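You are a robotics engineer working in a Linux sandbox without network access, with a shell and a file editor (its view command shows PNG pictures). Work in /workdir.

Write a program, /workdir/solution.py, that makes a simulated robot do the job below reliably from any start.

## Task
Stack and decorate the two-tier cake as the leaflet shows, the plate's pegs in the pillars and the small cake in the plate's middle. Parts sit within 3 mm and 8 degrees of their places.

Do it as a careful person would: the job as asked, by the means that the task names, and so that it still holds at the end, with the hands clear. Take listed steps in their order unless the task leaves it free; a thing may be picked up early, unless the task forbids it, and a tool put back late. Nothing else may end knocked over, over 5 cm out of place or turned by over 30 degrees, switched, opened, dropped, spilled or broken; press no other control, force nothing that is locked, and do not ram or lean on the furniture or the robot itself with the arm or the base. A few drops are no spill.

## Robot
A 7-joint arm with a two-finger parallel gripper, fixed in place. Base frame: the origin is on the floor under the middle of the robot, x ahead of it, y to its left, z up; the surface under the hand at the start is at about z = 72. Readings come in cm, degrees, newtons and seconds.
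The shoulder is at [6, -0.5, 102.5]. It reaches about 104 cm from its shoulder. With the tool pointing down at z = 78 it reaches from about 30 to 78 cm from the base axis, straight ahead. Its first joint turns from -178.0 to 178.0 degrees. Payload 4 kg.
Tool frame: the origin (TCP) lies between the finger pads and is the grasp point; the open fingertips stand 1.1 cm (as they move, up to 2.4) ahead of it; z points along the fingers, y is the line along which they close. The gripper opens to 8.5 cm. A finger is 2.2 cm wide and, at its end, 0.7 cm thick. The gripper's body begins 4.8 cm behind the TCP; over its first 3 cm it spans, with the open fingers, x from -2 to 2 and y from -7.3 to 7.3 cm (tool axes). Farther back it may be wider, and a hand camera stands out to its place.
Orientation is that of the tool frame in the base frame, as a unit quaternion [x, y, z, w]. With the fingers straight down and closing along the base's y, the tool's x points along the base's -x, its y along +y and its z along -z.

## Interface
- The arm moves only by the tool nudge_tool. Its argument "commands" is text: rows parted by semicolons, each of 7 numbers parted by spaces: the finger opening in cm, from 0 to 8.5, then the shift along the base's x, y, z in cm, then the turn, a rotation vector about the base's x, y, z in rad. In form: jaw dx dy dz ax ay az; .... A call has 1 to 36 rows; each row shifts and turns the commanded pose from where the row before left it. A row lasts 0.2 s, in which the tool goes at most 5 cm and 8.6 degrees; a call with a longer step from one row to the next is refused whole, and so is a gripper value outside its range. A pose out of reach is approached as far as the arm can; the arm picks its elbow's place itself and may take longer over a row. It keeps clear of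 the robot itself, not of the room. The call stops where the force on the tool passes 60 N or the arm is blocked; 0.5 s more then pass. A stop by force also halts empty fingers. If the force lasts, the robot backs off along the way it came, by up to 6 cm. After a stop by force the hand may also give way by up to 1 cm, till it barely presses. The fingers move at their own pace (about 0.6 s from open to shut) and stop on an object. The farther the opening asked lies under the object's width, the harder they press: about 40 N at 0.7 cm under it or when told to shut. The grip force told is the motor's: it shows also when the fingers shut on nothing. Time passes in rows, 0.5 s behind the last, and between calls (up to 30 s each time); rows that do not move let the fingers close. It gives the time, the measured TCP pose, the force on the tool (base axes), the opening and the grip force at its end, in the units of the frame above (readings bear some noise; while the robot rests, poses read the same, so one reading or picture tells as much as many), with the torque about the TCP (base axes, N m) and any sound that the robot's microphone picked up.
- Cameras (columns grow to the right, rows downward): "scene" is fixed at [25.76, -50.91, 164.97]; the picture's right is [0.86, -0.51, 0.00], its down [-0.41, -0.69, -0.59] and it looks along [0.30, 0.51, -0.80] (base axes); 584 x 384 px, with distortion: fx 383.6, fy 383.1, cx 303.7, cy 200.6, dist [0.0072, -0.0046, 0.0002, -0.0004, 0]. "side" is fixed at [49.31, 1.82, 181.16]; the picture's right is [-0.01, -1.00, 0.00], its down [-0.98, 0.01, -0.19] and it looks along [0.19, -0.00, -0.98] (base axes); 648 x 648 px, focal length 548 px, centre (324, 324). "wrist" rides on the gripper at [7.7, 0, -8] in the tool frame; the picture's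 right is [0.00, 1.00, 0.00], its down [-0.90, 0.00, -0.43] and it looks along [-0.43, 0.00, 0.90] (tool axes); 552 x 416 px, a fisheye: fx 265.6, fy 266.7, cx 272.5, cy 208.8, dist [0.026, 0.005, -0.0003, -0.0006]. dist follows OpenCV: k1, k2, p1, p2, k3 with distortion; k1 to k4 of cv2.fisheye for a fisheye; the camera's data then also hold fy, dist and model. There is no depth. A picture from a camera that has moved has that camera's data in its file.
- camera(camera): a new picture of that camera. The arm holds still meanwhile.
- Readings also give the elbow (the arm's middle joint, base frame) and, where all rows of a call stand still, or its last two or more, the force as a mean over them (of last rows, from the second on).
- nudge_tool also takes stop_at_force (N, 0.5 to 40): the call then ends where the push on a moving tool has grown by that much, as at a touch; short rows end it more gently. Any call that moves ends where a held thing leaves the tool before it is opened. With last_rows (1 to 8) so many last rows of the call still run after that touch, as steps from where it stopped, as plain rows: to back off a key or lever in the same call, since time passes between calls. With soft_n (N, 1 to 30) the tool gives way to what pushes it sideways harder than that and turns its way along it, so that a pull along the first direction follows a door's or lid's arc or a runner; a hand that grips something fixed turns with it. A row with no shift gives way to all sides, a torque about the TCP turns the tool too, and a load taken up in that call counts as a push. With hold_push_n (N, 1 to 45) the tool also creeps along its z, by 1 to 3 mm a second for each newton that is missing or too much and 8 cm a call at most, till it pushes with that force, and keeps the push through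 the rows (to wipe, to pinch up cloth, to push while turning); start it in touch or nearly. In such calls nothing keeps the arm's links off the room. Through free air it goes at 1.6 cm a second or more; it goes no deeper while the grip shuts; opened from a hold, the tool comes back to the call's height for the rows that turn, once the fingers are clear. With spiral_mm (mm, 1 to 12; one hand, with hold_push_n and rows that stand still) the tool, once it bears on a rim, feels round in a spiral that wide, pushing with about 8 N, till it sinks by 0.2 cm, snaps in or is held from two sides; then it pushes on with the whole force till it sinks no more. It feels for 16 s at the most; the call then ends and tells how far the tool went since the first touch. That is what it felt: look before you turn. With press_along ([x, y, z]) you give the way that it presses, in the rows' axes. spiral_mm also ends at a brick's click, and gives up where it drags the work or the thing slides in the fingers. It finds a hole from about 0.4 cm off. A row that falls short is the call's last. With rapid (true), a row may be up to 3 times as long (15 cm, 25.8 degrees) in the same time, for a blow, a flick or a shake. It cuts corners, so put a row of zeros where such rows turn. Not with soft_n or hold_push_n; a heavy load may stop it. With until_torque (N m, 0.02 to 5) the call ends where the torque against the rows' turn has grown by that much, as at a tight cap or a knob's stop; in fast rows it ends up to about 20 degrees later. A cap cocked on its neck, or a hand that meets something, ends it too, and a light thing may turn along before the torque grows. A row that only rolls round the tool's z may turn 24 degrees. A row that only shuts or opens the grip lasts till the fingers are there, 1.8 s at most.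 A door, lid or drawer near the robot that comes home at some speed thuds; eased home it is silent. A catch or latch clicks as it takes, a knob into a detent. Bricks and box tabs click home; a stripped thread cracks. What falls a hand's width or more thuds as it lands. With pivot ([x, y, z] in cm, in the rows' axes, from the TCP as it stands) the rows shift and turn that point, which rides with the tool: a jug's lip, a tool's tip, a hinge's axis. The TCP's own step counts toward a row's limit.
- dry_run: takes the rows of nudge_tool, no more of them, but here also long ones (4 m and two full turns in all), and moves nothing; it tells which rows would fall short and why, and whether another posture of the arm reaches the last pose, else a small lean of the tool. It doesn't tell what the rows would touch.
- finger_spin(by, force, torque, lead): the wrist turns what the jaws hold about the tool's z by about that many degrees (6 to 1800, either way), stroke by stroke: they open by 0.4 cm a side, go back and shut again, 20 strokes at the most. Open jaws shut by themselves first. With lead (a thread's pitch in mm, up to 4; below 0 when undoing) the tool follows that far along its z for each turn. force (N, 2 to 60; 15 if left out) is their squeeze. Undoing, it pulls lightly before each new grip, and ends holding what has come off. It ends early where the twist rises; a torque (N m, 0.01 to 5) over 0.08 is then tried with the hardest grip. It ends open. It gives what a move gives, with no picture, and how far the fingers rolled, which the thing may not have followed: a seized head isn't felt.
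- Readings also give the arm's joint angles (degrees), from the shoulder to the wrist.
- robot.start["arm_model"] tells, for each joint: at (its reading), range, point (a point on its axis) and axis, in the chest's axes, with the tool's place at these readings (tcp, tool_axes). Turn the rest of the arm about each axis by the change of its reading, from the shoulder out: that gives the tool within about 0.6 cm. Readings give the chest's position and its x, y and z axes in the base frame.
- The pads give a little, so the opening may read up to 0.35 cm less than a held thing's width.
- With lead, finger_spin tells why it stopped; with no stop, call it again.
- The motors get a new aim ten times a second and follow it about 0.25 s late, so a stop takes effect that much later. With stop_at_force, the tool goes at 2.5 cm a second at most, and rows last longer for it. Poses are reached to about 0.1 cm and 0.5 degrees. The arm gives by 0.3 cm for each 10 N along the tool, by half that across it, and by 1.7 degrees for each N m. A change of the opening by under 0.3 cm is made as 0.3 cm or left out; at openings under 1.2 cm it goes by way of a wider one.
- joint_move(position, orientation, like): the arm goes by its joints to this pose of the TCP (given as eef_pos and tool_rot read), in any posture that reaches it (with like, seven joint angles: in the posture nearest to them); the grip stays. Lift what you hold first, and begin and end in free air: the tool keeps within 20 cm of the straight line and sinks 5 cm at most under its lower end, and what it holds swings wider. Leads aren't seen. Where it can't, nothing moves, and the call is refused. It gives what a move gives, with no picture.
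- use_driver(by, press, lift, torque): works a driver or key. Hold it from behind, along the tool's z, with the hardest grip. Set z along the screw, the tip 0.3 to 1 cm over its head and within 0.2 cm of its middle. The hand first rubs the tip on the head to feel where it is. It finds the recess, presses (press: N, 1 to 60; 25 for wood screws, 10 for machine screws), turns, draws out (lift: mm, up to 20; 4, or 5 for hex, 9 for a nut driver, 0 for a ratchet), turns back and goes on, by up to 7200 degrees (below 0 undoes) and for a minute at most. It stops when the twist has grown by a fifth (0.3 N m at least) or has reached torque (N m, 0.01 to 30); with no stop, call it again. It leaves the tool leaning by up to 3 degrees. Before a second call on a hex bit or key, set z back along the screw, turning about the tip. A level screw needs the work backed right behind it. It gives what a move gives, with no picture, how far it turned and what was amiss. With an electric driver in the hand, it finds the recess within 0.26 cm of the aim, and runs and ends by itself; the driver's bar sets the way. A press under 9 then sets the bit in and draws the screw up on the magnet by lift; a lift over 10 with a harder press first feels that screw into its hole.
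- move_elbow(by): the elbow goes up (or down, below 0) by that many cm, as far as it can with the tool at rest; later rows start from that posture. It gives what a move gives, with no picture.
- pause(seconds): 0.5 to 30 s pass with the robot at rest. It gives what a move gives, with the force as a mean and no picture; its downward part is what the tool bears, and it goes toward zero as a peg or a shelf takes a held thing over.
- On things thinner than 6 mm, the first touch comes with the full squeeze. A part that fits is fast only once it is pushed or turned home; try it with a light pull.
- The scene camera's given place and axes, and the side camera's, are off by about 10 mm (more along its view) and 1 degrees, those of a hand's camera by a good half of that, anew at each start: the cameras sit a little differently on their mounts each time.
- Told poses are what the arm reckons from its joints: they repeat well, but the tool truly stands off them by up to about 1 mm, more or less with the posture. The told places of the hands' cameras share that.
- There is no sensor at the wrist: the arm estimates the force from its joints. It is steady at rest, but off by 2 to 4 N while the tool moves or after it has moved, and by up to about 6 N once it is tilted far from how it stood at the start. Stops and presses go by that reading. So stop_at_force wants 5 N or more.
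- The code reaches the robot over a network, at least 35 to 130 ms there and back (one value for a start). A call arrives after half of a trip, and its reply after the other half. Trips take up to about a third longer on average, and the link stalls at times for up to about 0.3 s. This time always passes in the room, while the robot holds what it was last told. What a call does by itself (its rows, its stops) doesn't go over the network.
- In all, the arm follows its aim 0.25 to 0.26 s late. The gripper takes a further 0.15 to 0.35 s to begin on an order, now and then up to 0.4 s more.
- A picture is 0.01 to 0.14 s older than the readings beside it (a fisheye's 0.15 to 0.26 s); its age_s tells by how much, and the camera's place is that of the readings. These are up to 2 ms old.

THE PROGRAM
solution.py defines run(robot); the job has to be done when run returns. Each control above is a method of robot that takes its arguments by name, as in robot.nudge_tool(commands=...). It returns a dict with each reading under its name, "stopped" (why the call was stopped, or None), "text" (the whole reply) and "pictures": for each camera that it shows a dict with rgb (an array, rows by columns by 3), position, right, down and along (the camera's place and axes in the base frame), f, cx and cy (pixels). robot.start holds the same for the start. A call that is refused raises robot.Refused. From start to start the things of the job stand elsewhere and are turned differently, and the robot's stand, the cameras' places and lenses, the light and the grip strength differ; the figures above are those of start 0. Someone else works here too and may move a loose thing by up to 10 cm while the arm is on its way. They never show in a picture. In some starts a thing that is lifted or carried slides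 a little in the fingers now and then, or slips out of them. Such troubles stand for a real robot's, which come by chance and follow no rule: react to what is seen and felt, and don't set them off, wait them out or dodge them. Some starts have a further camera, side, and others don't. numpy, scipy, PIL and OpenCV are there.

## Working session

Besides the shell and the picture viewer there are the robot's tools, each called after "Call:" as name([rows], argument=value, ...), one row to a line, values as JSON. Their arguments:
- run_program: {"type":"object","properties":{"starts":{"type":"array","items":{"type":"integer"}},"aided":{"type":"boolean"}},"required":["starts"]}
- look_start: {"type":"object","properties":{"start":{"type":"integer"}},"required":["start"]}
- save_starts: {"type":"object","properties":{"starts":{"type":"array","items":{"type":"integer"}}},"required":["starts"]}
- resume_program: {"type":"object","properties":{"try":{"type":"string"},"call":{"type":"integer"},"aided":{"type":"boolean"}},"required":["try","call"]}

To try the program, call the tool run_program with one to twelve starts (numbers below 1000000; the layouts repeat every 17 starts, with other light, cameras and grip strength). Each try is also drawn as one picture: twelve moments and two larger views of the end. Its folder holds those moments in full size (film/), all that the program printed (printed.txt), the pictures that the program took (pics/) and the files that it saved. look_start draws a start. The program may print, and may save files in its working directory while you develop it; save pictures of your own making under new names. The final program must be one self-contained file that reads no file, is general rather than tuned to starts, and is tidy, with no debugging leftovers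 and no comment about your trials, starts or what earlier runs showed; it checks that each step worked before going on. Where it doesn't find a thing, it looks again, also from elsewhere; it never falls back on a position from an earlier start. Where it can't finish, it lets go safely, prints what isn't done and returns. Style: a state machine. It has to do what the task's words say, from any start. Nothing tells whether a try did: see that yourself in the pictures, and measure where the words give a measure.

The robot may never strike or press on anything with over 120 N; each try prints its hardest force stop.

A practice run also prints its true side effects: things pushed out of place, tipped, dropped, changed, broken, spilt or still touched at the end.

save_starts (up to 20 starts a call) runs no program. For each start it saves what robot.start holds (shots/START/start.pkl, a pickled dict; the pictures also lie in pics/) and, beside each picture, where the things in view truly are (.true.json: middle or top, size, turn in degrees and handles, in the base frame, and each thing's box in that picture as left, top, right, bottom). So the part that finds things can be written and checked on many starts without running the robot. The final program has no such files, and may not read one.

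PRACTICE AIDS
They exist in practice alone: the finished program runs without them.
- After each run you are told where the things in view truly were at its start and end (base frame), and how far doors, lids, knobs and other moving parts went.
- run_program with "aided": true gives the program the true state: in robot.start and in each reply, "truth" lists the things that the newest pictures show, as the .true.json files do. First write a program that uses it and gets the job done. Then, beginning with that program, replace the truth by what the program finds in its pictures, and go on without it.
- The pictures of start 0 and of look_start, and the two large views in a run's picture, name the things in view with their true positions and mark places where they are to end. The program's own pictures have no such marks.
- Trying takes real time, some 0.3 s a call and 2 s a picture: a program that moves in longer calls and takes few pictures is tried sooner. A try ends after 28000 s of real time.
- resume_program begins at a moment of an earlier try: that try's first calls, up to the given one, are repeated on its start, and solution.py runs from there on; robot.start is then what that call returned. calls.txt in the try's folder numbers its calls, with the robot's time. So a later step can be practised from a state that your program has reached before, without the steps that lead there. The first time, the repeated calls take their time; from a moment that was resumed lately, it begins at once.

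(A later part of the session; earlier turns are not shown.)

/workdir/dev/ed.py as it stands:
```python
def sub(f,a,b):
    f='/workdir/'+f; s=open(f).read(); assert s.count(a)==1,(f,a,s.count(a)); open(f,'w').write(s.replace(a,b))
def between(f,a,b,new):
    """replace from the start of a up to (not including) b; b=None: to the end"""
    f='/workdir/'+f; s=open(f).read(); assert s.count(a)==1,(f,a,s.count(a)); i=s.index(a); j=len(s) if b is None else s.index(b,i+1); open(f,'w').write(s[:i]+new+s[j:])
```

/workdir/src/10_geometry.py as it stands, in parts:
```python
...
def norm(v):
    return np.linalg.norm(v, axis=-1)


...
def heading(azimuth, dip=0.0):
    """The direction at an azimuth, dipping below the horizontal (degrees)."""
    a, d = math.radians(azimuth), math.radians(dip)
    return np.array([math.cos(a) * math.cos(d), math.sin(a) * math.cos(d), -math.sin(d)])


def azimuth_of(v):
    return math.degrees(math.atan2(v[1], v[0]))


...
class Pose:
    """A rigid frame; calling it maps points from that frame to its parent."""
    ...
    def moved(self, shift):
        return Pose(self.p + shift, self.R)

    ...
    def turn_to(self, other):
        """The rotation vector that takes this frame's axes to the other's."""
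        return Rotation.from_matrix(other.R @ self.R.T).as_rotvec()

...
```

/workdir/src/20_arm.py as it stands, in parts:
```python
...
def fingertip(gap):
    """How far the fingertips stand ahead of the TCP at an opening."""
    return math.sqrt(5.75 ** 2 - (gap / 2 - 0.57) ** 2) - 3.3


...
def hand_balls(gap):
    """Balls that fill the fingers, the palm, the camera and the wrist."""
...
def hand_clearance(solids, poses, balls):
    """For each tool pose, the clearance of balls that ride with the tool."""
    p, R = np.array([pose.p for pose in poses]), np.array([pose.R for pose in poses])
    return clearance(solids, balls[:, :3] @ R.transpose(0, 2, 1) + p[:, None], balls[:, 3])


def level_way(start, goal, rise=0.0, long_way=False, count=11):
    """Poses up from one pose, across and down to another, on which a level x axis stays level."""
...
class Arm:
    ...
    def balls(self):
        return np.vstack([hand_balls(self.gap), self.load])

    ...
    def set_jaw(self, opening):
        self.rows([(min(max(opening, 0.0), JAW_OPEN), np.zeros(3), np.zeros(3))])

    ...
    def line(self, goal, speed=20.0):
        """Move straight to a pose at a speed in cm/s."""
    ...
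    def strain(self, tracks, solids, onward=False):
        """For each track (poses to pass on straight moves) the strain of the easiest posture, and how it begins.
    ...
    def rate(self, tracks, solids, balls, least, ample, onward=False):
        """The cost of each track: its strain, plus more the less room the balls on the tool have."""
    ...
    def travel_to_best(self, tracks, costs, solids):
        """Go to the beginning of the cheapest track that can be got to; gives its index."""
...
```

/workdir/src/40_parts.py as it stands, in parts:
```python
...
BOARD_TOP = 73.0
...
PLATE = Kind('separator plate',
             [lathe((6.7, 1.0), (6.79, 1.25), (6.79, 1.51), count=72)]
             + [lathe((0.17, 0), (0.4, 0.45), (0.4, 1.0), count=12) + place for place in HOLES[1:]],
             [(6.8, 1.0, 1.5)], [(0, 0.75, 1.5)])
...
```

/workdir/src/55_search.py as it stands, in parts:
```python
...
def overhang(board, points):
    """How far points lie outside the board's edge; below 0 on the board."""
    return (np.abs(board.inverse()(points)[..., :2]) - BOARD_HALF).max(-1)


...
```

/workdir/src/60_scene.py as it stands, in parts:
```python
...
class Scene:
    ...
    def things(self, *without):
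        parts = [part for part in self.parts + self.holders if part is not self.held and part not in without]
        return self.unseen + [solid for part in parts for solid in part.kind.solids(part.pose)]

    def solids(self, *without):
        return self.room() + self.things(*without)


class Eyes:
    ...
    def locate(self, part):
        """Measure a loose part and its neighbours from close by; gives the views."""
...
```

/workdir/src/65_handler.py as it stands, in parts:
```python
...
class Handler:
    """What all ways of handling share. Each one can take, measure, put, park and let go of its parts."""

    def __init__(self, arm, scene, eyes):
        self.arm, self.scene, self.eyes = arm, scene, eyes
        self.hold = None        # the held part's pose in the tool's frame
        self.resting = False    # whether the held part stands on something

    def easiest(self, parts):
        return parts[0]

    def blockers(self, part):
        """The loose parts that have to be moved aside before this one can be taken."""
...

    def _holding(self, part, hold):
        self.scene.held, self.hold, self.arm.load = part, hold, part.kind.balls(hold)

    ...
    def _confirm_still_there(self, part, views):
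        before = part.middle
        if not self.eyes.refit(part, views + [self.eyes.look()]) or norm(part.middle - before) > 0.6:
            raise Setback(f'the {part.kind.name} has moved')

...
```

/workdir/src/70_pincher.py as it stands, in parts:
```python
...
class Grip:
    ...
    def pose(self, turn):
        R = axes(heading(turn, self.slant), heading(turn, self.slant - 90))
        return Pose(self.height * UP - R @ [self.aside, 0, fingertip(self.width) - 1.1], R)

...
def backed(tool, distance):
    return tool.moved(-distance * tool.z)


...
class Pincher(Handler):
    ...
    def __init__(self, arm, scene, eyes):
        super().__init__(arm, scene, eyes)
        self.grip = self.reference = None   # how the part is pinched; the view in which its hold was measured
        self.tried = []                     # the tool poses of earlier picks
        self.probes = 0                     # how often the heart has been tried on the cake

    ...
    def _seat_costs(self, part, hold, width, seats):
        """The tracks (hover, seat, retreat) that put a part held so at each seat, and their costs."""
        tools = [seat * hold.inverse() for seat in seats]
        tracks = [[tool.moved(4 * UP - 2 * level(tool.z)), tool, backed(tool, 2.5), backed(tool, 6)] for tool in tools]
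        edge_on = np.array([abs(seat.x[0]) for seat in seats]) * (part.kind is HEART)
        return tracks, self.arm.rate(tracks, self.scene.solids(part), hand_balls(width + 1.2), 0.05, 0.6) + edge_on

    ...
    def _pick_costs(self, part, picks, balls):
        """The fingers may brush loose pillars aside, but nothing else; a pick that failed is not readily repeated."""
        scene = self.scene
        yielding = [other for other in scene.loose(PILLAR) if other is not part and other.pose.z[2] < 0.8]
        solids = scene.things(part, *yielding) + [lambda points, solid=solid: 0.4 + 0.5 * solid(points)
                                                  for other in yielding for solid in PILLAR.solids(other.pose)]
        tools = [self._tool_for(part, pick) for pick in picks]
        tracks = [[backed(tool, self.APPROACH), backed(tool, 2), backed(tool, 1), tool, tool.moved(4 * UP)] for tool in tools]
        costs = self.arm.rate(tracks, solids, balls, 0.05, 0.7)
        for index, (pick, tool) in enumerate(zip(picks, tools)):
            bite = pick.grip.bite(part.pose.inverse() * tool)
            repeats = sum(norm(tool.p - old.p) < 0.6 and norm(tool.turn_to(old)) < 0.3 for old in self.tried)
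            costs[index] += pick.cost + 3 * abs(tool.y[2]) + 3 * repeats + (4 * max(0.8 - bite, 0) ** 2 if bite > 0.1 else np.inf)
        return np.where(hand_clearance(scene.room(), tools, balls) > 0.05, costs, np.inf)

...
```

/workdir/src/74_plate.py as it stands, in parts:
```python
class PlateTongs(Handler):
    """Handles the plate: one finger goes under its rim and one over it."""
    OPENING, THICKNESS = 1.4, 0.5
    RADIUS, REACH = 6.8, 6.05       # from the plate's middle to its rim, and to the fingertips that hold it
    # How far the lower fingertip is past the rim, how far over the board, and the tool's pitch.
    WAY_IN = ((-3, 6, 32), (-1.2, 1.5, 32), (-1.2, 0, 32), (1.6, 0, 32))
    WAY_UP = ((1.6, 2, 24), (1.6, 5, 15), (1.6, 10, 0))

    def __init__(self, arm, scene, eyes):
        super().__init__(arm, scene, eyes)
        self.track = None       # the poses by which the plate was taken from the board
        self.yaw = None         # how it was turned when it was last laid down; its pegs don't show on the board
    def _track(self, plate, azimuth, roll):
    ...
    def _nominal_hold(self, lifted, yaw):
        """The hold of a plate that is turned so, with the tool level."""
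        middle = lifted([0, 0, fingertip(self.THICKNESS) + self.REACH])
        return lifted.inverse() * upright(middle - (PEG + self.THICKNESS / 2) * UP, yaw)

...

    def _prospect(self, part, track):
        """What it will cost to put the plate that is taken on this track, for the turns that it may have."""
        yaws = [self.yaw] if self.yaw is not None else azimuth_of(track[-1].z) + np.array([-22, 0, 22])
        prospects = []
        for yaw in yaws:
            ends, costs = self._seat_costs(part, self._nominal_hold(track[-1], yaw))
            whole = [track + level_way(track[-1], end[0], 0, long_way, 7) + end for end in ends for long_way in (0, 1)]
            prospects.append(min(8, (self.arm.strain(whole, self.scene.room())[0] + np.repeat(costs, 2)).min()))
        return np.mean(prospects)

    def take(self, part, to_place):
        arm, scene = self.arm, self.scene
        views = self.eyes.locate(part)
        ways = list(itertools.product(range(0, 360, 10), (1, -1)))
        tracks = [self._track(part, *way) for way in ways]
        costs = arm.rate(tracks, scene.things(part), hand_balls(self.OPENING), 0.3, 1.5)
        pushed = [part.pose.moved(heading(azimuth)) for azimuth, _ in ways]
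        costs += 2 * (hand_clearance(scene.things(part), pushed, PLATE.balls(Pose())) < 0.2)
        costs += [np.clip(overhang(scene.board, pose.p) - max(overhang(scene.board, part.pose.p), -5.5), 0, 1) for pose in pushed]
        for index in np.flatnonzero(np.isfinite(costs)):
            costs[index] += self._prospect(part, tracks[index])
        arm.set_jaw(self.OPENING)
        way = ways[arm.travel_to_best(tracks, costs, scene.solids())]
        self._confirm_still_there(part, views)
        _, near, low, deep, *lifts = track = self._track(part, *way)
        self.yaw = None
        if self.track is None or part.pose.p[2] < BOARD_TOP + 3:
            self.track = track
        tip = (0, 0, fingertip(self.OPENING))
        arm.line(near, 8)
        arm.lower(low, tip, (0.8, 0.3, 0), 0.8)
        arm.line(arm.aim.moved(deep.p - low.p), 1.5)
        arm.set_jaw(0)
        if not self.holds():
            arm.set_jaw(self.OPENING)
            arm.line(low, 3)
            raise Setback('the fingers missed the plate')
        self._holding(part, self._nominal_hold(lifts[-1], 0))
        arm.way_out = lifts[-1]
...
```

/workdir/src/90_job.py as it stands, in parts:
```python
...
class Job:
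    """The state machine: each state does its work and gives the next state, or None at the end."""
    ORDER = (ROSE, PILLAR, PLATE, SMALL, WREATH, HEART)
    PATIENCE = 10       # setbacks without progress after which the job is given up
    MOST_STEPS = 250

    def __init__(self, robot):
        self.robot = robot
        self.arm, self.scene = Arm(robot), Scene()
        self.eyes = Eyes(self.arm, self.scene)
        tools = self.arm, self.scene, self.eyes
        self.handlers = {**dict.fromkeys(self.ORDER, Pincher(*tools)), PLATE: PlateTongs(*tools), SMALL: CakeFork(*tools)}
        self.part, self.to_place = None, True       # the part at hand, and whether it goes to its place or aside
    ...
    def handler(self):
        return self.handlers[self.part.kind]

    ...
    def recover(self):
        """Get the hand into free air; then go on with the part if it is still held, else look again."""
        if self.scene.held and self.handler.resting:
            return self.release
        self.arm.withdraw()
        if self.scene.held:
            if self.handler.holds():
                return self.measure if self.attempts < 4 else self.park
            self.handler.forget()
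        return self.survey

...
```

```bash
cd /workdir && cat src/78_fork.py src/40_parts.py
```

```text
class CakeFork(Handler):
    """Handles the small cake, which is soft and a little wider than the open jaws.

    The open fingers, pointing down, push it like a fork and slide up to its widest place when a holder stops it.
    Where they stick, they squeeze it lightly and move on while it recovers.
    """
    HEIGHT = 3.6                            # of the TCP over the cake's foot
    CLEAR, TOUCH, DEEP = 5.0, 3.15, 0.5     # from the TCP to the cake's axis
    STOP = 6.5                              # from a holder to the axis of the cake that touches it
    SQUEEZE = (8.2, 7.9)
    PLAY = 0.05                             # how far the plate yields to a push
    PUSH_GAP, PUSH_REACH = 3.0, 5.55        # the opening for a small push, and from the TCP to the cake's axis then

    def _tool(self, foot, azimuth, behind, lean=0):
        return Pose(foot + self.HEIGHT * UP - behind * heading(azimuth),
                    axes(heading(azimuth, 90 + lean), heading(azimuth)))

    def _see(self, part):
        """Follow the cake by the hole in its top; gives how far ahead of the TCP its axis is."""
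        offset = hole_offset(self.eyes.look(), part.pose, 3.0)
        if offset is None:
            raise Setback('the small cake is not seen between the fingers')
        part.pose = part.pose.moved(offset)
        return (part.pose.p - self.arm.pose.p) @ self.arm.pose.x

    def _lane(self, part):
        """The best way to push the cake to a holder: the tool's track and the loose parts on it."""
        scene, lanes, hand = self.scene, [], hand_balls(JAW_OPEN)
        foot = level(part.middle) + BOARD_TOP * UP
        others = [other for other in scene.parts if not other.placed and other is not part]
        entries = np.array(list(itertools.product((0, 14, -14, 28, -28), (0, 12, 24))))     # turn and lean
        for holder in scene.holders:
            azimuth = azimuth_of(holder.pose.p - foot)
            stop = holder.pose.p - self.STOP * heading(azimuth)
            touch, end = self._tool(stop, azimuth, self.TOUCH), self._tool(stop, azimuth, self.DEEP)
            starts = [self._tool(foot, azimuth + turn, self.CLEAR, lean) for turn, lean in entries]
            tracks = [[backed(start, back) for back in (7, 3, 1.5, 0)] + [touch, end.moved(1.5 * end.x), backed(end, 8)]
                      for start in starts]
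            fixed = scene.things(part, holder, *others)
            costs = self.arm.rate(tracks, scene.room() + fixed, hand, 0.1, 1.2) + np.abs(entries).sum(1) / 15
            for index in cheapest(costs, 1):
                swept = [starts[index].towards(touch, share) for share in np.linspace(0, 1, 16)] + [end]
                cakes = [Pose(point) for point in np.linspace(foot, stop, 16)[1:]]

                def room(solids):
                    return min(hand_clearance(solids, swept, hand).min(),
                               hand_clearance(solids, cakes, SMALL.balls(Pose())).min())

                if room(fixed) > 0:
                    blockers = [other for other in others if room(other.kind.solids(other.pose)) < 0.4]
                    lever = abs(np.cross(stop - scene.large.pose.p, end.x)[2])  # with which the push turns the board
                    cost = costs[index] + (norm(stop - foot) + lever) / 15 + 3 * len(blockers)
                    lanes.append((cost, tracks[index], blockers))
        if not lanes:
            raise Setback('the small cake cannot be pushed to a holder')
        return min(lanes, key=lambda lane: lane[0])[1:]

    def blockers(self, part):
        return self._lane(part)[1]

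    def _stroke(self, shift):
        """Squeeze the cake, then open the fingers and move them at once."""
        for opening in (*self.SQUEEZE, 7.6):
            self.arm.set_jaw(opening)
        self.arm.rows([(JAW_OPEN, shift, np.zeros(3))])

    def take(self, part, to_place):
        arm, scene = self.arm, self.scene
        views = self.eyes.locate(part)
        track, blockers = self._lane(part)
        if blockers:
            raise Setback('something lies in the way of the small cake')
        arm.set_jaw(JAW_OPEN)
        arm.travel(track, scene.solids())
        self._confirm_still_there(part, views)
        start, touch = track[3:5]
        way, stop = touch.x, level(touch(self.TOUCH * EX)) + BOARD_TOP * UP
        arm.line(backed(start, 3.5), 8)
        if arm.feel(start, 2.5, 8):
            raise Setback('the hand met something beside the small cake')
        arm.line(touch, 3)
        part.pose = Pose(stop)
        self._get_round(part, stop, way)
        for opening in self.SQUEEZE:
            arm.set_jaw(opening)
        scene.move_board(way * max((part.pose.p - stop) @ way, 0))
        self.resting, arm.way_out = False, arm.pose.moved(6 * UP)
        arm.line(arm.pose.moved(3 * UP), 2.5)
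        arm.line(arm.way_out, 6)

    def _get_round(self, part, stop, way):
        """Work the fingers up to the middle of the cake that stands against a holder."""
        arm = self.arm
        arm.way_out = arm.pose.moved(7 * UP - 2 * way)
        ahead = self._see(part)
        self._holding(part, arm.pose.inverse() * part.pose)
        self.resting, arm.way_out = True, None
        for _ in range(14):
            slid = (part.pose.p - stop) @ way
            if ahead < self.DEEP + 0.15 or slid > 2:
                break
            step = min(0.7, ahead - self.DEEP + 0.1) * way + (part.pose.p - arm.pose.p) @ arm.pose.y * arm.pose.y / 2
            if slid > 0.4:
                self._stroke(step)
            else:
                arm.line(arm.aim.moved(step), 1.3)
            ahead = self._see(part)
        arm.line(arm.aim.moved(-0.5 * way), 1.3)
        if self._see(part) > self.DEEP + 0.6:
            raise Setback('the fingers do not get round the small cake')
        self._holding(part, arm.pose.inverse() * part.pose)

    def holds(self):
        return hole_offset(self.eyes.look(), self.arm.pose * self.hold, 2.5) is not None

    def measure(self):
        part = self.scene.held
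        part.pose = self.arm.pose * self.hold
        self._see(part)
        self._holding(part, self.arm.pose.inverse() * part.pose)

    def _set_down(self, feet):
        """Carry the cake to the easiest of some places and lower it there; False if none can be reached."""
        arm, scene, part = self.arm, self.scene, self.scene.held
        tools = [Pose(foot - R @ self.hold.p, R) for foot in feet
                 for R in (axes(-UP, heading(azimuth)) for azimuth in range(0, 360, 15))]
        tracks = [[tool.moved(3 * UP), tool, tool.moved(-6 * tool.x)] for tool in tools]
        costs = arm.rate(tracks, scene.solids(part), hand_balls(JAW_OPEN), 0.5, 1.5)
        index = arm.glide_to_best(tracks, costs + [norm(arm.pose.turn_to(tool)) for tool in tools], scene.solids())
        if index is None:
            return False
        foot = tools[index](self.hold.p)
        self.measure()
        arm.line(Pose(foot - tools[index].R @ self.hold.p - 0.1 * UP, tools[index].R), 1.5)
        part.pose, self.resting, arm.way_out = Pose(foot), True, None
        return True

    def put(self):
        self.scene.held.placed = self._set_down([self.scene.seats(SMALL)[0].p])
        return self.scene.held.placed

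    def park(self):
        if not self._set_down(self.scene.free_spots(4)):
            raise Setback('the small cake cannot be set down')

    def let_go(self):
        arm, part = self.arm, self.scene.held
        home = self.scene.seats(SMALL)[0].p if part.placed else part.pose.p - 1.5 * arm.pose.x
        way = unit(level(arm.pose.x))
        arm.set_jaw(JAW_OPEN)
        for _ in range(10):
            try:
                if self._see(part) > self.TOUCH:
                    break
            except Setback:
                break
            arm.line(arm.aim.moved(np.clip((home - part.pose.p) @ way + 0.5, 0, 3) * way), 1.5)
            self._stroke(-3 * way)
        else:
            raise Setback('the fingers do not come off the small cake')
        self.forget()
        arm.way_out = arm.aim.moved(-2 * way + 4 * UP)
        arm.line(arm.way_out.moved(-4 * UP), 3)
        arm.line(arm.way_out, 8)

    def check(self, part):
        try:
            self.eyes.measure_top_tier()
        except Setback:
            part.placed = False
            raise
        return True

    def centre(self):
        """Push the cake, with all that is on it, till it stands in the middle of the plate."""
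        part, further = self.scene.placed(SMALL)[0], 0.0
        miss = self.eyes.measure_top_tier()
        for _ in range(6):
            if norm(miss) < (0.17 if self.scene.placed(HEART) else 0.11):
                return
            way = unit(miss)
            goal = part.pose.p + miss + self.PLAY * way
            self._push(goal + further * way, azimuth_of(way))
            miss = self.eyes.measure_top_tier()
            further = np.clip(further + 0.7 * (goal - part.pose.p) @ way, -0.2, 0.3)
        if norm(miss) > 0.2:
            raise Setback('the small cake is not in the middle of the plate')

    def _push(self, goal, azimuth):
        """Push the cake to a place with the sides of the fingertips."""
        arm, solids, way = self.arm, self.scene.solids(), heading(azimuth)
        cake = self.scene.placed(SMALL)[0]
        back = (norm(goal - cake.pose.p) + 1) * way
        tip = goal + 2.2 * UP - (self.PUSH_REACH - PAD_HALF_WIDTH) * way
        tools = [Pose(tip - R @ [side * PAD_HALF_WIDTH, 0, fingertip(self.PUSH_GAP)], R) for side in (1, -1)
                 for R in (axes(heading(azimuth, dip), side * way) for dip in (85, 70))]
        tracks = [[tool.moved(5 * UP - 2 * way - back), tool.moved(-back), tool] for tool in tools]
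        arm.set_jaw(self.PUSH_GAP)
        costs = arm.rate(tracks, self.scene.solids(cake), hand_balls(self.PUSH_GAP), 0.5, 1.5)
        over, start, end = tracks[arm.travel_to_best(tracks, costs, solids)]
        arm.line(start, 6)
        arm.creep([end.moved(-0.4 * way), end], (0, 0, fingertip(self.PUSH_GAP)), 1, 12)
        arm.line(start, 3)
        arm.line(over, 8)
        self.scene.move_top_tier(goal - cake.pose.p)

# ---------------------------------------------------------------------- the parts

TABLE_TOP = 72.0
BOARD_TOP = 73.0
BOARD_HALF = np.array([17.0, 36.0])
HOLDER_PLACES = np.array([(-0.65, -15, 0), (10.35, -14.5, 0), (10.87, 13.5, 0),
                          (9.37, 19.5, 0), (10.87, 25.5, 0), (9.37, 31.5, 0)])
LARGE_HEIGHT = 7.72
HOLES = np.array([(0, 0, 0), (1, 1, 0), (-1, 1, 0), (-1, -1, 0), (1, -1, 0)]) * 3.4
SPIGOT = 2.0
PEG = 1.0

# Weights of red, green and blue that make a colour's edges stand out against the board; the strongest row counts.
WHITE = ((0.5, -0.68, 0.5),)
RED = ((1, -1, 0),)
GOLD = ((0.56, -0.2, -0.25), (0.2, 0.78, -1.3))     # the second row is for gold that mirrors the board


def ramp(value, low, high):
    return np.clip((value - low) / (high - low), 0, 1)


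def is_green(r, g, b):
    return ramp((g - np.maximum(r, b)) / (g + 20), 0.06, 0.16)


def is_pale(r, g, b):
    return (1 - is_green(r, g, b)) * ramp(np.minimum(np.minimum(r, g), b), 90, 130)


def is_red(r, g, b):
    return ramp((r - g) / (r + g + 30), 0.22, 0.34) * ramp(b - g, -25, -10)


def is_pink(r, g, b):
    return ramp((r - g) / (r + g + 30), 0.02, 0.12) * ramp(b - g, -15, 0)


def is_gold(r, g, b):
    glare = 0.8 * ramp(np.minimum(r, g), 150, 180) * (1 - is_green(r, g, b))
    return np.maximum(ramp((np.minimum(r, g) - b) / (r + 30), 0.1, 0.25), glare)


def lathe(*profile, count=24):
    """The corners of a round convex piece with these (radius, z) steps."""
    return np.vstack([circle(radius, z, count) for radius, z in profile])


def heart_half(side):
    rim = np.vstack([circle(1.03, count=24)[:, :2] + (1.05, 6.29), [(0, 3.85)]])
    return np.array([(side * x, y, z) for x, z in rim for y in (-0.32, 0.32)])


@dataclass(eq=False)
class Kind:
    """What is known beforehand about a sort of part."""
    name: str
    pieces: list                 # convex pieces that make its silhouette
    drums: list                  # (radius, low, high) of the cylinders that bound it
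    rests: tuple = ()            # (tilt, height of its middle, height of its widest level) on a flat top
    period: float = 0.0          # degrees after which its upright look repeats; 0 if it is round
    holders: tuple = ()          # the holders that it may stand in
    colour: object = is_pale
    tint: tuple = WHITE

    @property
    def height(self):
        return max(high for _, _, high in self.drums)

    @property
    def size(self):
        return max(self.height, 2 * max(radius for radius, _, _ in self.drums))

    def middle(self, pose):
        return pose([0, 0, self.height / 2])

    def resting(self, middle, yaw, tilt):
        R = spin(UP, yaw) @ spin(EX, tilt)
        return Pose(middle - R[:, 2] * self.height / 2, R)

    def solids(self, pose):
        if self is HEART:
            return [cylinder(pose, *drum) for drum in self.drums[:2]] + [box(pose, (-2.1, -0.3, 4.6), (2.1, 0.3, 7.3))]
        return [cylinder(pose, *drum) for drum in self.drums]

    def balls(self, pose):
        """Balls that roughly fill the part."""
        balls = []
        for radius, low, high in self.drums:
            size = min(radius, (high - low) / 2)
            for z in np.linspace(low + size, high - size, math.ceil((high - low) / size / 2 + 0.2)):
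                balls += [(*point, size) for point in pose(circle(radius - size, z, 1 if radius - size < 0.2 else 16))]
        return np.array(balls)


HOLDER = Kind('holder', [lathe((1.15, 0), (1.15, 2.25))], [(1.15, 0, 2.25)])
LARGE = Kind('large cake',
             [lathe((10.5, 0), (10.5, 0.6), count=72), lathe((8.5, 0.6), (8.5, 7.2), (8.0, 7.72), count=72)],
             [(10.5, 0, 0.7), (9.0, 0, 2.2), (8.55, 0, LARGE_HEIGHT)], [(0, LARGE_HEIGHT / 2, 7.4)])
SMALL = Kind('small cake',
             [lathe((5.26, 0), (5.26, 0.42), count=48), lathe((4.77, 0), (4.77, 4.89), (4.44, 5.31), count=48)],
             [(5.3, 0, 0.9), (4.8, 0, 5.3)], [(0, 2.65, 5.0)])
PLATE = Kind('separator plate',
             [lathe((6.7, 1.0), (6.79, 1.25), (6.79, 1.51), count=72)]
             + [lathe((0.17, 0), (0.4, 0.45), (0.4, 1.0), count=12) + place for place in HOLES[1:]],
             [(6.8, 1.0, 1.5)], [(0, 0.75, 1.5)])
DISC = replace(PLATE, pieces=PLATE.pieces[:1])
PILLAR = Kind('pillar',
              [lathe((0.3, 0), (0.5, 0.35), (0.5, 2)), lathe((1.15, 2), (1.15, 2.5), (0.88, 2.8)),
               lathe((0.86, 2), (0.86, 8)), lathe((1.15, 6.86), (1.15, 8))],
              [(0.5, 0, 2), (1.15, 2, 2.6), (0.9, 2, 8), (1.15, 6.8, 8)], [(90.5, 1.15, 1.15)], holders=(2, 3, 4, 5))
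ROSE = Kind('rose',
            [np.vstack([circle(2.09, 3.83, 5), lathe((1.27, 2.3), (1.6, 3.0), (1.43, 4.23), (0.97, 4.71))]),
             lathe((0.1, 0), (0.26, 0.5), (0.26, 1.9), count=12)],
            [(0.3, 0, 2), (1.85, 2, 4.1), (1.3, 4, 4.7)], [(0, 2.35, 3.7), (60, 1.3, 1.9)], 72,
            colour=is_red, tint=RED)
WREATH = Kind('wreath', [lathe((0.54, 0.8), (0.59, 1.03), count=12) + place for place in circle(2.21, count=10)],
              [(2.8, 0, 1.2)], [(0, 0.6, 1.0)], 36, colour=is_pink, tint=RED)
HEART = Kind('heart',
             [lathe((0.1, 0), (0.22, 0.5), (0.22, 4.2), count=12), lathe((0.74, 1.98), (0.74, 2.32)),
              heart_half(1), heart_half(-1)],
             [(0.25, 0, 4.8), (0.8, 2, 2.35), (2.1, 5.2, 7.3)], [(96, 0.75, 0.7)], 180, holders=(1,),
             colour=is_gold, tint=GOLD)
```

```bash
cd /workdir && cat dev/ed.py && python3 - <<'EOF'
import sys; sys.path.insert(0,'dev')
from ed import *
H='src/65_handler.py'; P='src/74_plate.py'; N='src/70_pincher.py'; F='src/78_fork.py'; J='src/90_job.py'
sub(H,'''    """What all ways of handling share. Each one can take, measure, put, park and let go of its parts."""

''','''    """What all ways of handling share. Each one can take, measure, put, park and let go of its parts."""
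    ATTEMPTS = 4        # with one hold, before the part is laid down and taken anew

''')
sub(H,'''        self.resting = False    # whether the held part stands on something
''','''        self.resting = False    # whether the held part stands on something
        self.tried = []         # the tool poses of earlier picks
''')
sub(H,'''    def _holding(self''','''    def _repeats(self, tool, within):
        """How many earlier picks were made from about this pose."""
        return sum(norm(tool.p - old.p) < within and norm(tool.turn_to(old)) < 0.3 for old in self.tried)

    def _holding(self''')
sub(N,'''        self.tried = []                     # the tool poses of earlier picks
''','')
sub(N,'''            repeats = sum(norm(tool.p - old.p) < 0.6 and norm(tool.turn_to(old)) < 0.3 for old in self.tried)
            costs[index] += pick.cost + 3 * abs(tool.y[2]) + 3 * repeats + (4 * max(0.8 - bite, 0) ** 2 if bite > 0.1 else np.inf)
''','''            costs[index] += pick.cost + 3 * abs(tool.y[2]) + 3 * self._repeats(tool, 0.6)
            costs[index] += 4 * max(0.8 - bite, 0) ** 2 if bite > 0.1 else np.inf
''')
sub(P,'''    OPENING, THICKNESS = 1.4, 0.5
''','''    ATTEMPTS = 2
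    OPENING, THICKNESS = 1.4, 0.5
''')
between(P,'''    def _prospect(''','''        tip = (0, 0, fingertip(self.OPENING))
''','''    def _prospect(self, part, track):
        """The mean cost of going on from a pick to the pillars, for the turns that the plate may have, and that way."""
        yaws = [self.yaw] if self.yaw is not None else azimuth_of(track[-1].z) + np.array([-22, 0, 22])
        prospects, ways = [], []
        for yaw in yaws:
            ends, costs = self._seat_costs(part, self._nominal_hold(track[-1], yaw))
            whole = [track + level_way(track[-1], end[0], 0, long_way, 7) + end for end in ends for long_way in (0, 1)]
            costs = self.arm.strain(whole, self.scene.solids())[0] + np.repeat(costs, 2)
            prospects.append(min(8, costs.min()))
            ways.append(whole[costs.argmin()] if costs.min() < 8 else track)
        return np.mean(prospects), ways[np.argmin(prospects)]

    def _pushing_cost(self, part, azimuth):
        """The fingers shove the plate a little; if something stops it, it gets too deep between them."""
        scene, pushed = self.scene, [part.pose.moved(far * heading(azimuth)) for far in (0, 0.7, 1.4)]
        room = hand_clearance(scene.things(part), pushed, PLATE.balls(Pose()))
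        edge = overhang(scene.board, pushed[-1].p) - max(overhang(scene.board, part.pose.p), -5.5)
        return 3 * (room[1:] < min(room[0], 0.2)).sum() + np.clip(edge, 0, 1)

    def take(self, part, to_place):
        arm, scene = self.arm, self.scene
        views = self.eyes.locate(part)
        ways = list(itertools.product(range(0, 360, 10), (1, -1)))
        tracks = [self._track(part, *way) for way in ways]
        costs = arm.rate(tracks, scene.things(part), hand_balls(self.OPENING), 0.3, 1.5)
        for index in np.flatnonzero(np.isfinite(costs)):
            costs[index] += self._pushing_cost(part, ways[index][0]) + 2 * self._repeats(tracks[index][0], 4)
            prospect, tracks[index] = self._prospect(part, tracks[index])
            costs[index] += prospect
        arm.set_jaw(self.OPENING)
        way = ways[arm.travel_to_best(tracks, costs, scene.solids())]
        self._confirm_still_there(part, views)
        over, near, low, deep, *lifts = track = self._track(part, *way)
        self.tried.append(over)
        self.yaw = None
        if self.track is None or part.pose.p[2] < BOARD_TOP + 3:
            self.track = track
''')
sub(F,'''            costs = self.arm.rate(tracks, scene.room() + fixed, hand, 0.1, 1.2) + np.abs(entries).sum(1) / 15
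''','''            costs = self.arm.rate(tracks, scene.room() + fixed, hand, 0.1, 1.2) + np.abs(entries).sum(1) / 15
            costs += [2 * self._repeats(start, 3) for start in starts]
''')
sub(F,'''        arm.line(backed(start, 3.5), 8)
        if arm.feel''','''        self.tried.append(start)
        arm.line(backed(start, 3.5), 8)
        if arm.feel''')
sub(J,"self.attempts < 4 else","self.attempts < self.handler.ATTEMPTS else")
sub(J,'''    PATIENCE = 10       # setbacks without progress after which the job is given up
    MOST_STEPS = 250''','''    PATIENCE = 15       # setbacks without progress after which the job is given up
    MOST_STEPS = 300''')
EOF
sed -n 38,85p src/74_plate.py; cat dev/st.py; cat dev/build.sh; cat dev/hooks.py; cat dev/spy.py
```

```text
def sub(f,a,b):
    f='/workdir/'+f; s=open(f).read(); assert s.count(a)==1,(f,a,s.count(a)); open(f,'w').write(s.replace(a,b))
def between(f,a,b,new):
    """replace from the start of a up to (not including) b; b=None: to the end"""
    f='/workdir/'+f; s=open(f).read(); assert s.count(a)==1,(f,a,s.count(a)); i=s.index(a); j=len(s) if b is None else s.index(b,i+1); open(f,'w').write(s[:i]+new+s[j:])
    def _prospect(self, part, track):
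        """The mean cost of going on from a pick to the pillars, for the turns that the plate may have, and that way."""
        yaws = [self.yaw] if self.yaw is not None else azimuth_of(track[-1].z) + np.array([-22, 0, 22])
        prospects, ways = [], []
        for yaw in yaws:
            ends, costs = self._seat_costs(part, self._nominal_hold(track[-1], yaw))
            whole = [track + level_way(track[-1], end[0], 0, long_way, 7) + end for end in ends for long_way in (0, 1)]
            costs = self.arm.strain(whole, self.scene.solids())[0] + np.repeat(costs, 2)
            prospects.append(min(8, costs.min()))
            ways.append(whole[costs.argmin()] if costs.min() < 8 else track)
        return np.mean(prospects), ways[np.argmin(prospects)]

    def _pushing_cost(self, part, azimuth):
        """The fingers shove the plate a little; if something stops it, it gets too deep between them."""
        scene, pushed = self.scene, [part.pose.moved(far * heading(azimuth)) for far in (0, 0.7, 1.4)]
        room = hand_clearance(scene.things(part), pushed, PLATE.balls(Pose()))
        edge = overhang(scene.board, pushed[-1].p) - max(overhang(scene.board, part.pose.p), -5.5)
        return 3 * (room[1:] < min(room[0], 0.2)).sum() + np.clip(edge, 0, 1)

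    def take(self, part, to_place):
        arm, scene = self.arm, self.scene
        views = self.eyes.locate(part)
        ways = list(itertools.product(range(0, 360, 10), (1, -1)))
        tracks = [self._track(part, *way) for way in ways]
        costs = arm.rate(tracks, scene.things(part), hand_balls(self.OPENING), 0.3, 1.5)
        for index in np.flatnonzero(np.isfinite(costs)):
            costs[index] += self._pushing_cost(part, ways[index][0]) + 2 * self._repeats(tracks[index][0], 4)
            prospect, tracks[index] = self._prospect(part, tracks[index])
            costs[index] += prospect
        arm.set_jaw(self.OPENING)
        way = ways[arm.travel_to_best(tracks, costs, scene.solids())]
        self._confirm_still_there(part, views)
        over, near, low, deep, *lifts = track = self._track(part, *way)
        self.tried.append(over)
        self.yaw = None
        if self.track is None or part.pose.p[2] < BOARD_TOP + 3:
            self.track = track
        tip = (0, 0, fingertip(self.OPENING))
        arm.line(near, 8)
        arm.lower(low, tip, (0.8, 0.3, 0), 0.8)
        arm.line(arm.aim.moved(deep.p - low.p), 1.5)
        arm.set_jaw(0)
        if not self.holds():
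            arm.set_jaw(self.OPENING)
            arm.line(low, 3)
            raise Setback('the fingers missed the plate')
        self._holding(part, self._nominal_hold(lifts[-1], 0))
        arm.way_out = lifts[-1]
import sys; sys.path.insert(0,'/workdir/dev')
from rp import *
class R_: 
    class Refused(Exception): pass
def state(run,call):
    """a Job with the last noted scene before a call and the arm as it stood then"""
    d=f'/workdir/runs/{run}'; T=pickle.load(open(d+'/trace.pkl','rb')); N=pickle.load(open(d+'/notes.pkl','rb'))
    r=R_(); r.start=T[0][2]; job=Job(r); s=job.scene
    n=[n for n in N if n[0]=='state' and n[1]<=call][-1]
    s.set_board(Pose(*n[2])); furnish(L,s,int(run.split('start')[1])); s.unseen=[]; s.parts=[Part(KINDS[k],Pose(p,Rm),pl) for k,p,Rm,pl in n[3]]; s.large=s.placed(LARGE)[0]
    job.arm._read([t[2] for t in T[:call] if isinstance(t[2],dict) and 'eef_pos' in t[2]][-1]); job.arm.aim=job.arm.pose
    return job
#!/bin/sh
cd /workdir && cat src/*.py dev/spy.py dev/hooks.py "$@" > solution.py && python3 -m py_compile solution.py && wc -l solution.py


# ---- development hooks
_TN = {'pillar': 'cake pillar', 'heart': 'heart topper', 'rose': 'sugar rose', 'wreath': 'sugar wreath', 'small cake': 'small iced cake', 'separator plate': 'separator plate', 'large cake': 'large iced cake'}
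_SPY = [None]
def _err(kind, pose):
    T = [t for t in (_SPY[0].truth or []) if t['name'] == _TN.get(kind.name)]
    m = kind.middle(pose); s = f'at {m} tilt {angle_between(pose.z, UP):.0f}'
    if T:
        t = min(T, key=lambda t: norm(t['centre'] - m)); s += f" err {m - t['centre']} true tilt {t['tilt']} yaw {t['yaw']}"
    return s
def _hook(cls, name, after=None, before=None):
    if not hasattr(cls, name): return
    f = getattr(cls, name)
    def g(self, *a, **k):
        if before: before(self, *a, **k)
        r = f(self, *a, **k)
        if after: after(self, r, *a, **k)
        return r
    setattr(cls, name, g)
_fit = fit; _QUIET = [0]; _FITS = []
def fit(kind, guess, views, *a, **k):
    pose, shares = _fit(kind, guess, views, *a, **k)
    if not _QUIET[0] and kind is not HOLDER:
        kind is DISC or log(f'@   fit {kind.name} pics {[getattr(v, "n", None) for v in views]} shares {shares} moved {kind.middle(pose) - kind.middle(guess)} turn {np.degrees(norm(guess.turn_to(pose))):.1f}', _err(kind, pose))
        _SPY[0].notes.append(('fit', kind.name, [v.n for v in views], (guess.p, guess.R), (pose.p, pose.R), shares))
    return pose, shares
_laid_flat = laid_flat
def laid_flat(kind, pose, views):
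    _QUIET[0] += 1; p = _laid_flat(kind, pose, views); _QUIET[0] -= 1; p is pose and log('@     NOT flat', _err(kind, p)); return p
_dot_offsets = dot_offsets
def dot_offsets(view, points, within, *a):
    o = _dot_offsets(view, points, within, *a); a or log(f'@   dots pic {view.n} z {points[0][2]:.1f}', str(o[:, :2].round(2).tolist()).replace('[nan, nan]', '-')); return o
_calibrate = calibrate
def calibrate(camera, views, top):
    t = _calibrate(camera, views, top); c = camera.correction
    _SPY[0].notes.append(('cal', c.p, c.R)); log('@ calibrated', c.p, np.degrees(Pose().turn_to(c)), _err(LARGE, t.moved(-LARGE_HEIGHT * UP)), 'yaw %.1f z %.2f' % (azimuth_of(t.x), t.p[2])); return t
_hook(Camera, 'look', after=lambda s, v: setattr(v, 'n', _SPY[0].npic - 1))
_hook(Search, 'find', before=lambda s, k: _QUIET.__setitem__(0, 1), after=lambda s, r, k: (_QUIET.__setitem__(0, 0), log('@   found', k.name, r and _err(k, r))))
for _n in ('survey', 'take', 'measure', 'put', 'park', 'release', 'check', 'centre', 'recover', 'finish'):
    _hook(Job, _n, before=lambda s, _n=_n: log('@ ==', _n, s.part and s.part.kind.name, s.part and s.part.middle, f'call {len(_SPY[0].trace)} pic {_SPY[0].npic}'))
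_hook(Pincher, 'plan', after=lambda s, r, p, seats: log('@   plan', p.kind.name, p.middle, bool(seats), r and (r.grip.height, r.grip.slant, r.opening, round(r.cost, 2))))
_CR = []
_hook(Arm, 'creep', before=lambda s, goals, point, *a: _CR.__setitem__(slice(None), [list(goals), point, []]), after=lambda s, r, *a: log('@   creep left %.2f' % r, ' '.join(_CR[2]), s.force, s.stopped and s.stopped[:30]))
_hook(Arm, 'glide_to_best', after=lambda s, r, t, c, *a: log('@   glide', r, r is not None and round(c[r], 2), s.pose.p, 'z', s.pose.z, 'x', s.pose.x, 'q', np.degrees(s.q).round()))
_hook(CakeFork, '_see', after=lambda s, r, p, *a: log('@   see ahead %.2f gap %.2f/%.1f' % (r, s.arm.gap, s.arm.squeeze), s.arm.force, _err(SMALL, p.pose)))
_hook(Handler, '_holding', after=lambda s, r, p, h: log('@   hold', p.kind.name, h(p.kind.height / 2 * UP), 'z', h.z, 'x', h.x, _err(p.kind, s.arm.pose * h), 'my yaw %.1f' % azimuth_of((s.arm.pose * h).x)))
_drift = drift
def drift(*a):
    r = _drift(*a); log('@   drift %.1f' % r); return r
def _at_stop(s, r, view, px):
    if px == 7: log('@   in hand', _err(s.scene.held.kind, s.arm.pose * s.hold), 'seat', s.scene.seats(s.scene.held.kind)[0].p)
_hook(Pincher, '_has_shifted', after=_at_stop)
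_hook(Pincher, '_fit_hold', before=lambda s, v: _QUIET.__setitem__(0, 1), after=lambda s, r, v: (_QUIET.__setitem__(0, 0), r and fit(s.scene.held.kind, v.tool * r, [v], np.full(6, 1e-4), reaches=(2.5,))))
_hook(Arm, 'pinch', after=lambda s, r, *a: (r or s.robot.camera(camera='wrist'), log('@   pinch', r, s.gap, s.squeeze, s.pose.p, s.force, r or _SPY[0].npic - 1)))
_hook(Arm, 'feel', after=lambda s, r, goal, *a, **k: _CR and _CR[0] and _CR[2].append('(%d,%d,%d)' % tuple(np.round(100 * (s.pose(_CR[1]) - _CR[0].pop(0)(_CR[1]))))))
_setback = Setback.__init__
Setback.__init__ = lambda s, *a: (_setback(s, *a), log('@ SETBACK', *a))[0]

def _snap(job):
    sc = job.scene; n = sum(not isinstance(t[2], str) for t in _SPY[0].trace) - 1 + _BASE[0]
    _SPY[0].notes.append(('state', n, (sc.board.p, sc.board.R), [(p.kind.name, p.pose.p, p.pose.R, p.placed) for p in sc.parts], (job.eyes.camera.correction.p, job.eyes.camera.correction.R), job.eyes.camera.gain, job.centred))
    log('@ == choose at', n)
_BASE = [0]
_hook(Job, 'choose', before=_snap)
_hook(Eyes, 'measure_top_tier', after=lambda s, r: log('@   top tier miss', r[:2], _err(SMALL, s.scene.placed(SMALL)[0].pose), [(w.pose.p - s.scene.placed(SMALL)[0].pose.p)[:2] for w in s.scene.placed(WREATH)]))
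_hook(CakeFork, '_push', before=lambda s, g, a: log('@   push to', g, round(a)))
_hook(CakeFork, '_stroke', before=lambda s, g: log('@   stroke', round(norm(g), 2)))
_hook(PlateTongs, '_fit_disc', after=lambda s, r, v, t: log('@   disc', v.n, r and _err(PLATE, r), r and (v.tool.inverse() * r)(UP) - s.hold(UP)))
_sinking = sinking
def sinking(*a):
    r = _sinking(*a); log('@   sinking %.2f' % r, [(t['name'][:5], t['centre']) for t in _SPY[0].truth or [] if t['name'] in ('sugar wreath', 'heart topper')]); return r


# ---- development recorder
import pickle as _pickle, traceback as _traceback, time as _time, builtins as _builtins
np.set_printoptions(precision=2, suppress=True, linewidth=200)
_LOG = []
def log(*a):
    _LOG.append(' '.join(str(x) for x in a))
def print(*a):
    log('PRINT', *a); _builtins.print(*a)
def _pack(reply):
    r = {k: v for k, v in reply.items() if k not in ('text', 'pictures')}
    r['pictures'] = {n: {**p, 'rgb': cv2.imencode('.png', p['rgb'])[1]} for n, p in (reply.get('pictures') or {}).items()}
    return r
class _Spy:
    def __init__(s, robot):
        s._r = robot; s.start = robot.start; s.Refused = robot.Refused
        s.trace = [('start', {}, _pack(robot.start))]; s.truth = robot.start.get('truth'); s.npic = 0; s.notes = []
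    def __getattr__(s, name):
        def call(**kw):
            if len(s.trace) > 2600: raise RuntimeError('call budget')
            try:
                reply = getattr(s._r, name)(**kw)
            except s.Refused as e:
                s.trace.append((name, kw, str(e))); log(f'  #{len(s.trace)-1} {name} REFUSED {e}'); raise
            s.trace.append((name, kw, _pack(reply)))
            n = len(s.trace) - 1
            if name == 'camera':
                s.truth = reply.get('truth'); log(f'  #{n} camera {s.npic}'); s.npic += 1
            elif name != 'pause':
                log(f'  #{n} {name[:5]} t={reply["t"]} p={reply["eef_pos"]} gap={reply["finger_gap"]}/{reply["gripper_force"]} F={reply["contact_force"]}', reply['stopped'] or '')
            return reply
        return call
_run = run
def run(robot):
    spy = _SPY[0] = _Spy(robot); t0 = _time.process_time()
    try:
        _run(spy)
    except Exception:
        log(_traceback.format_exc()); _builtins.print(_traceback.format_exc()[-600:])
    finally:
        log('cpu', _time.process_time() - t0, 'calls', len(spy.trace), 'pics', spy.npic)
        open('log.txt', 'w').write('\n'.join(_LOG) + '\n')
        _pickle.dump(spy.trace, open('trace.pkl', 'wb')); _pickle.dump(spy.notes, open('notes.pkl', 'wb'))
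```

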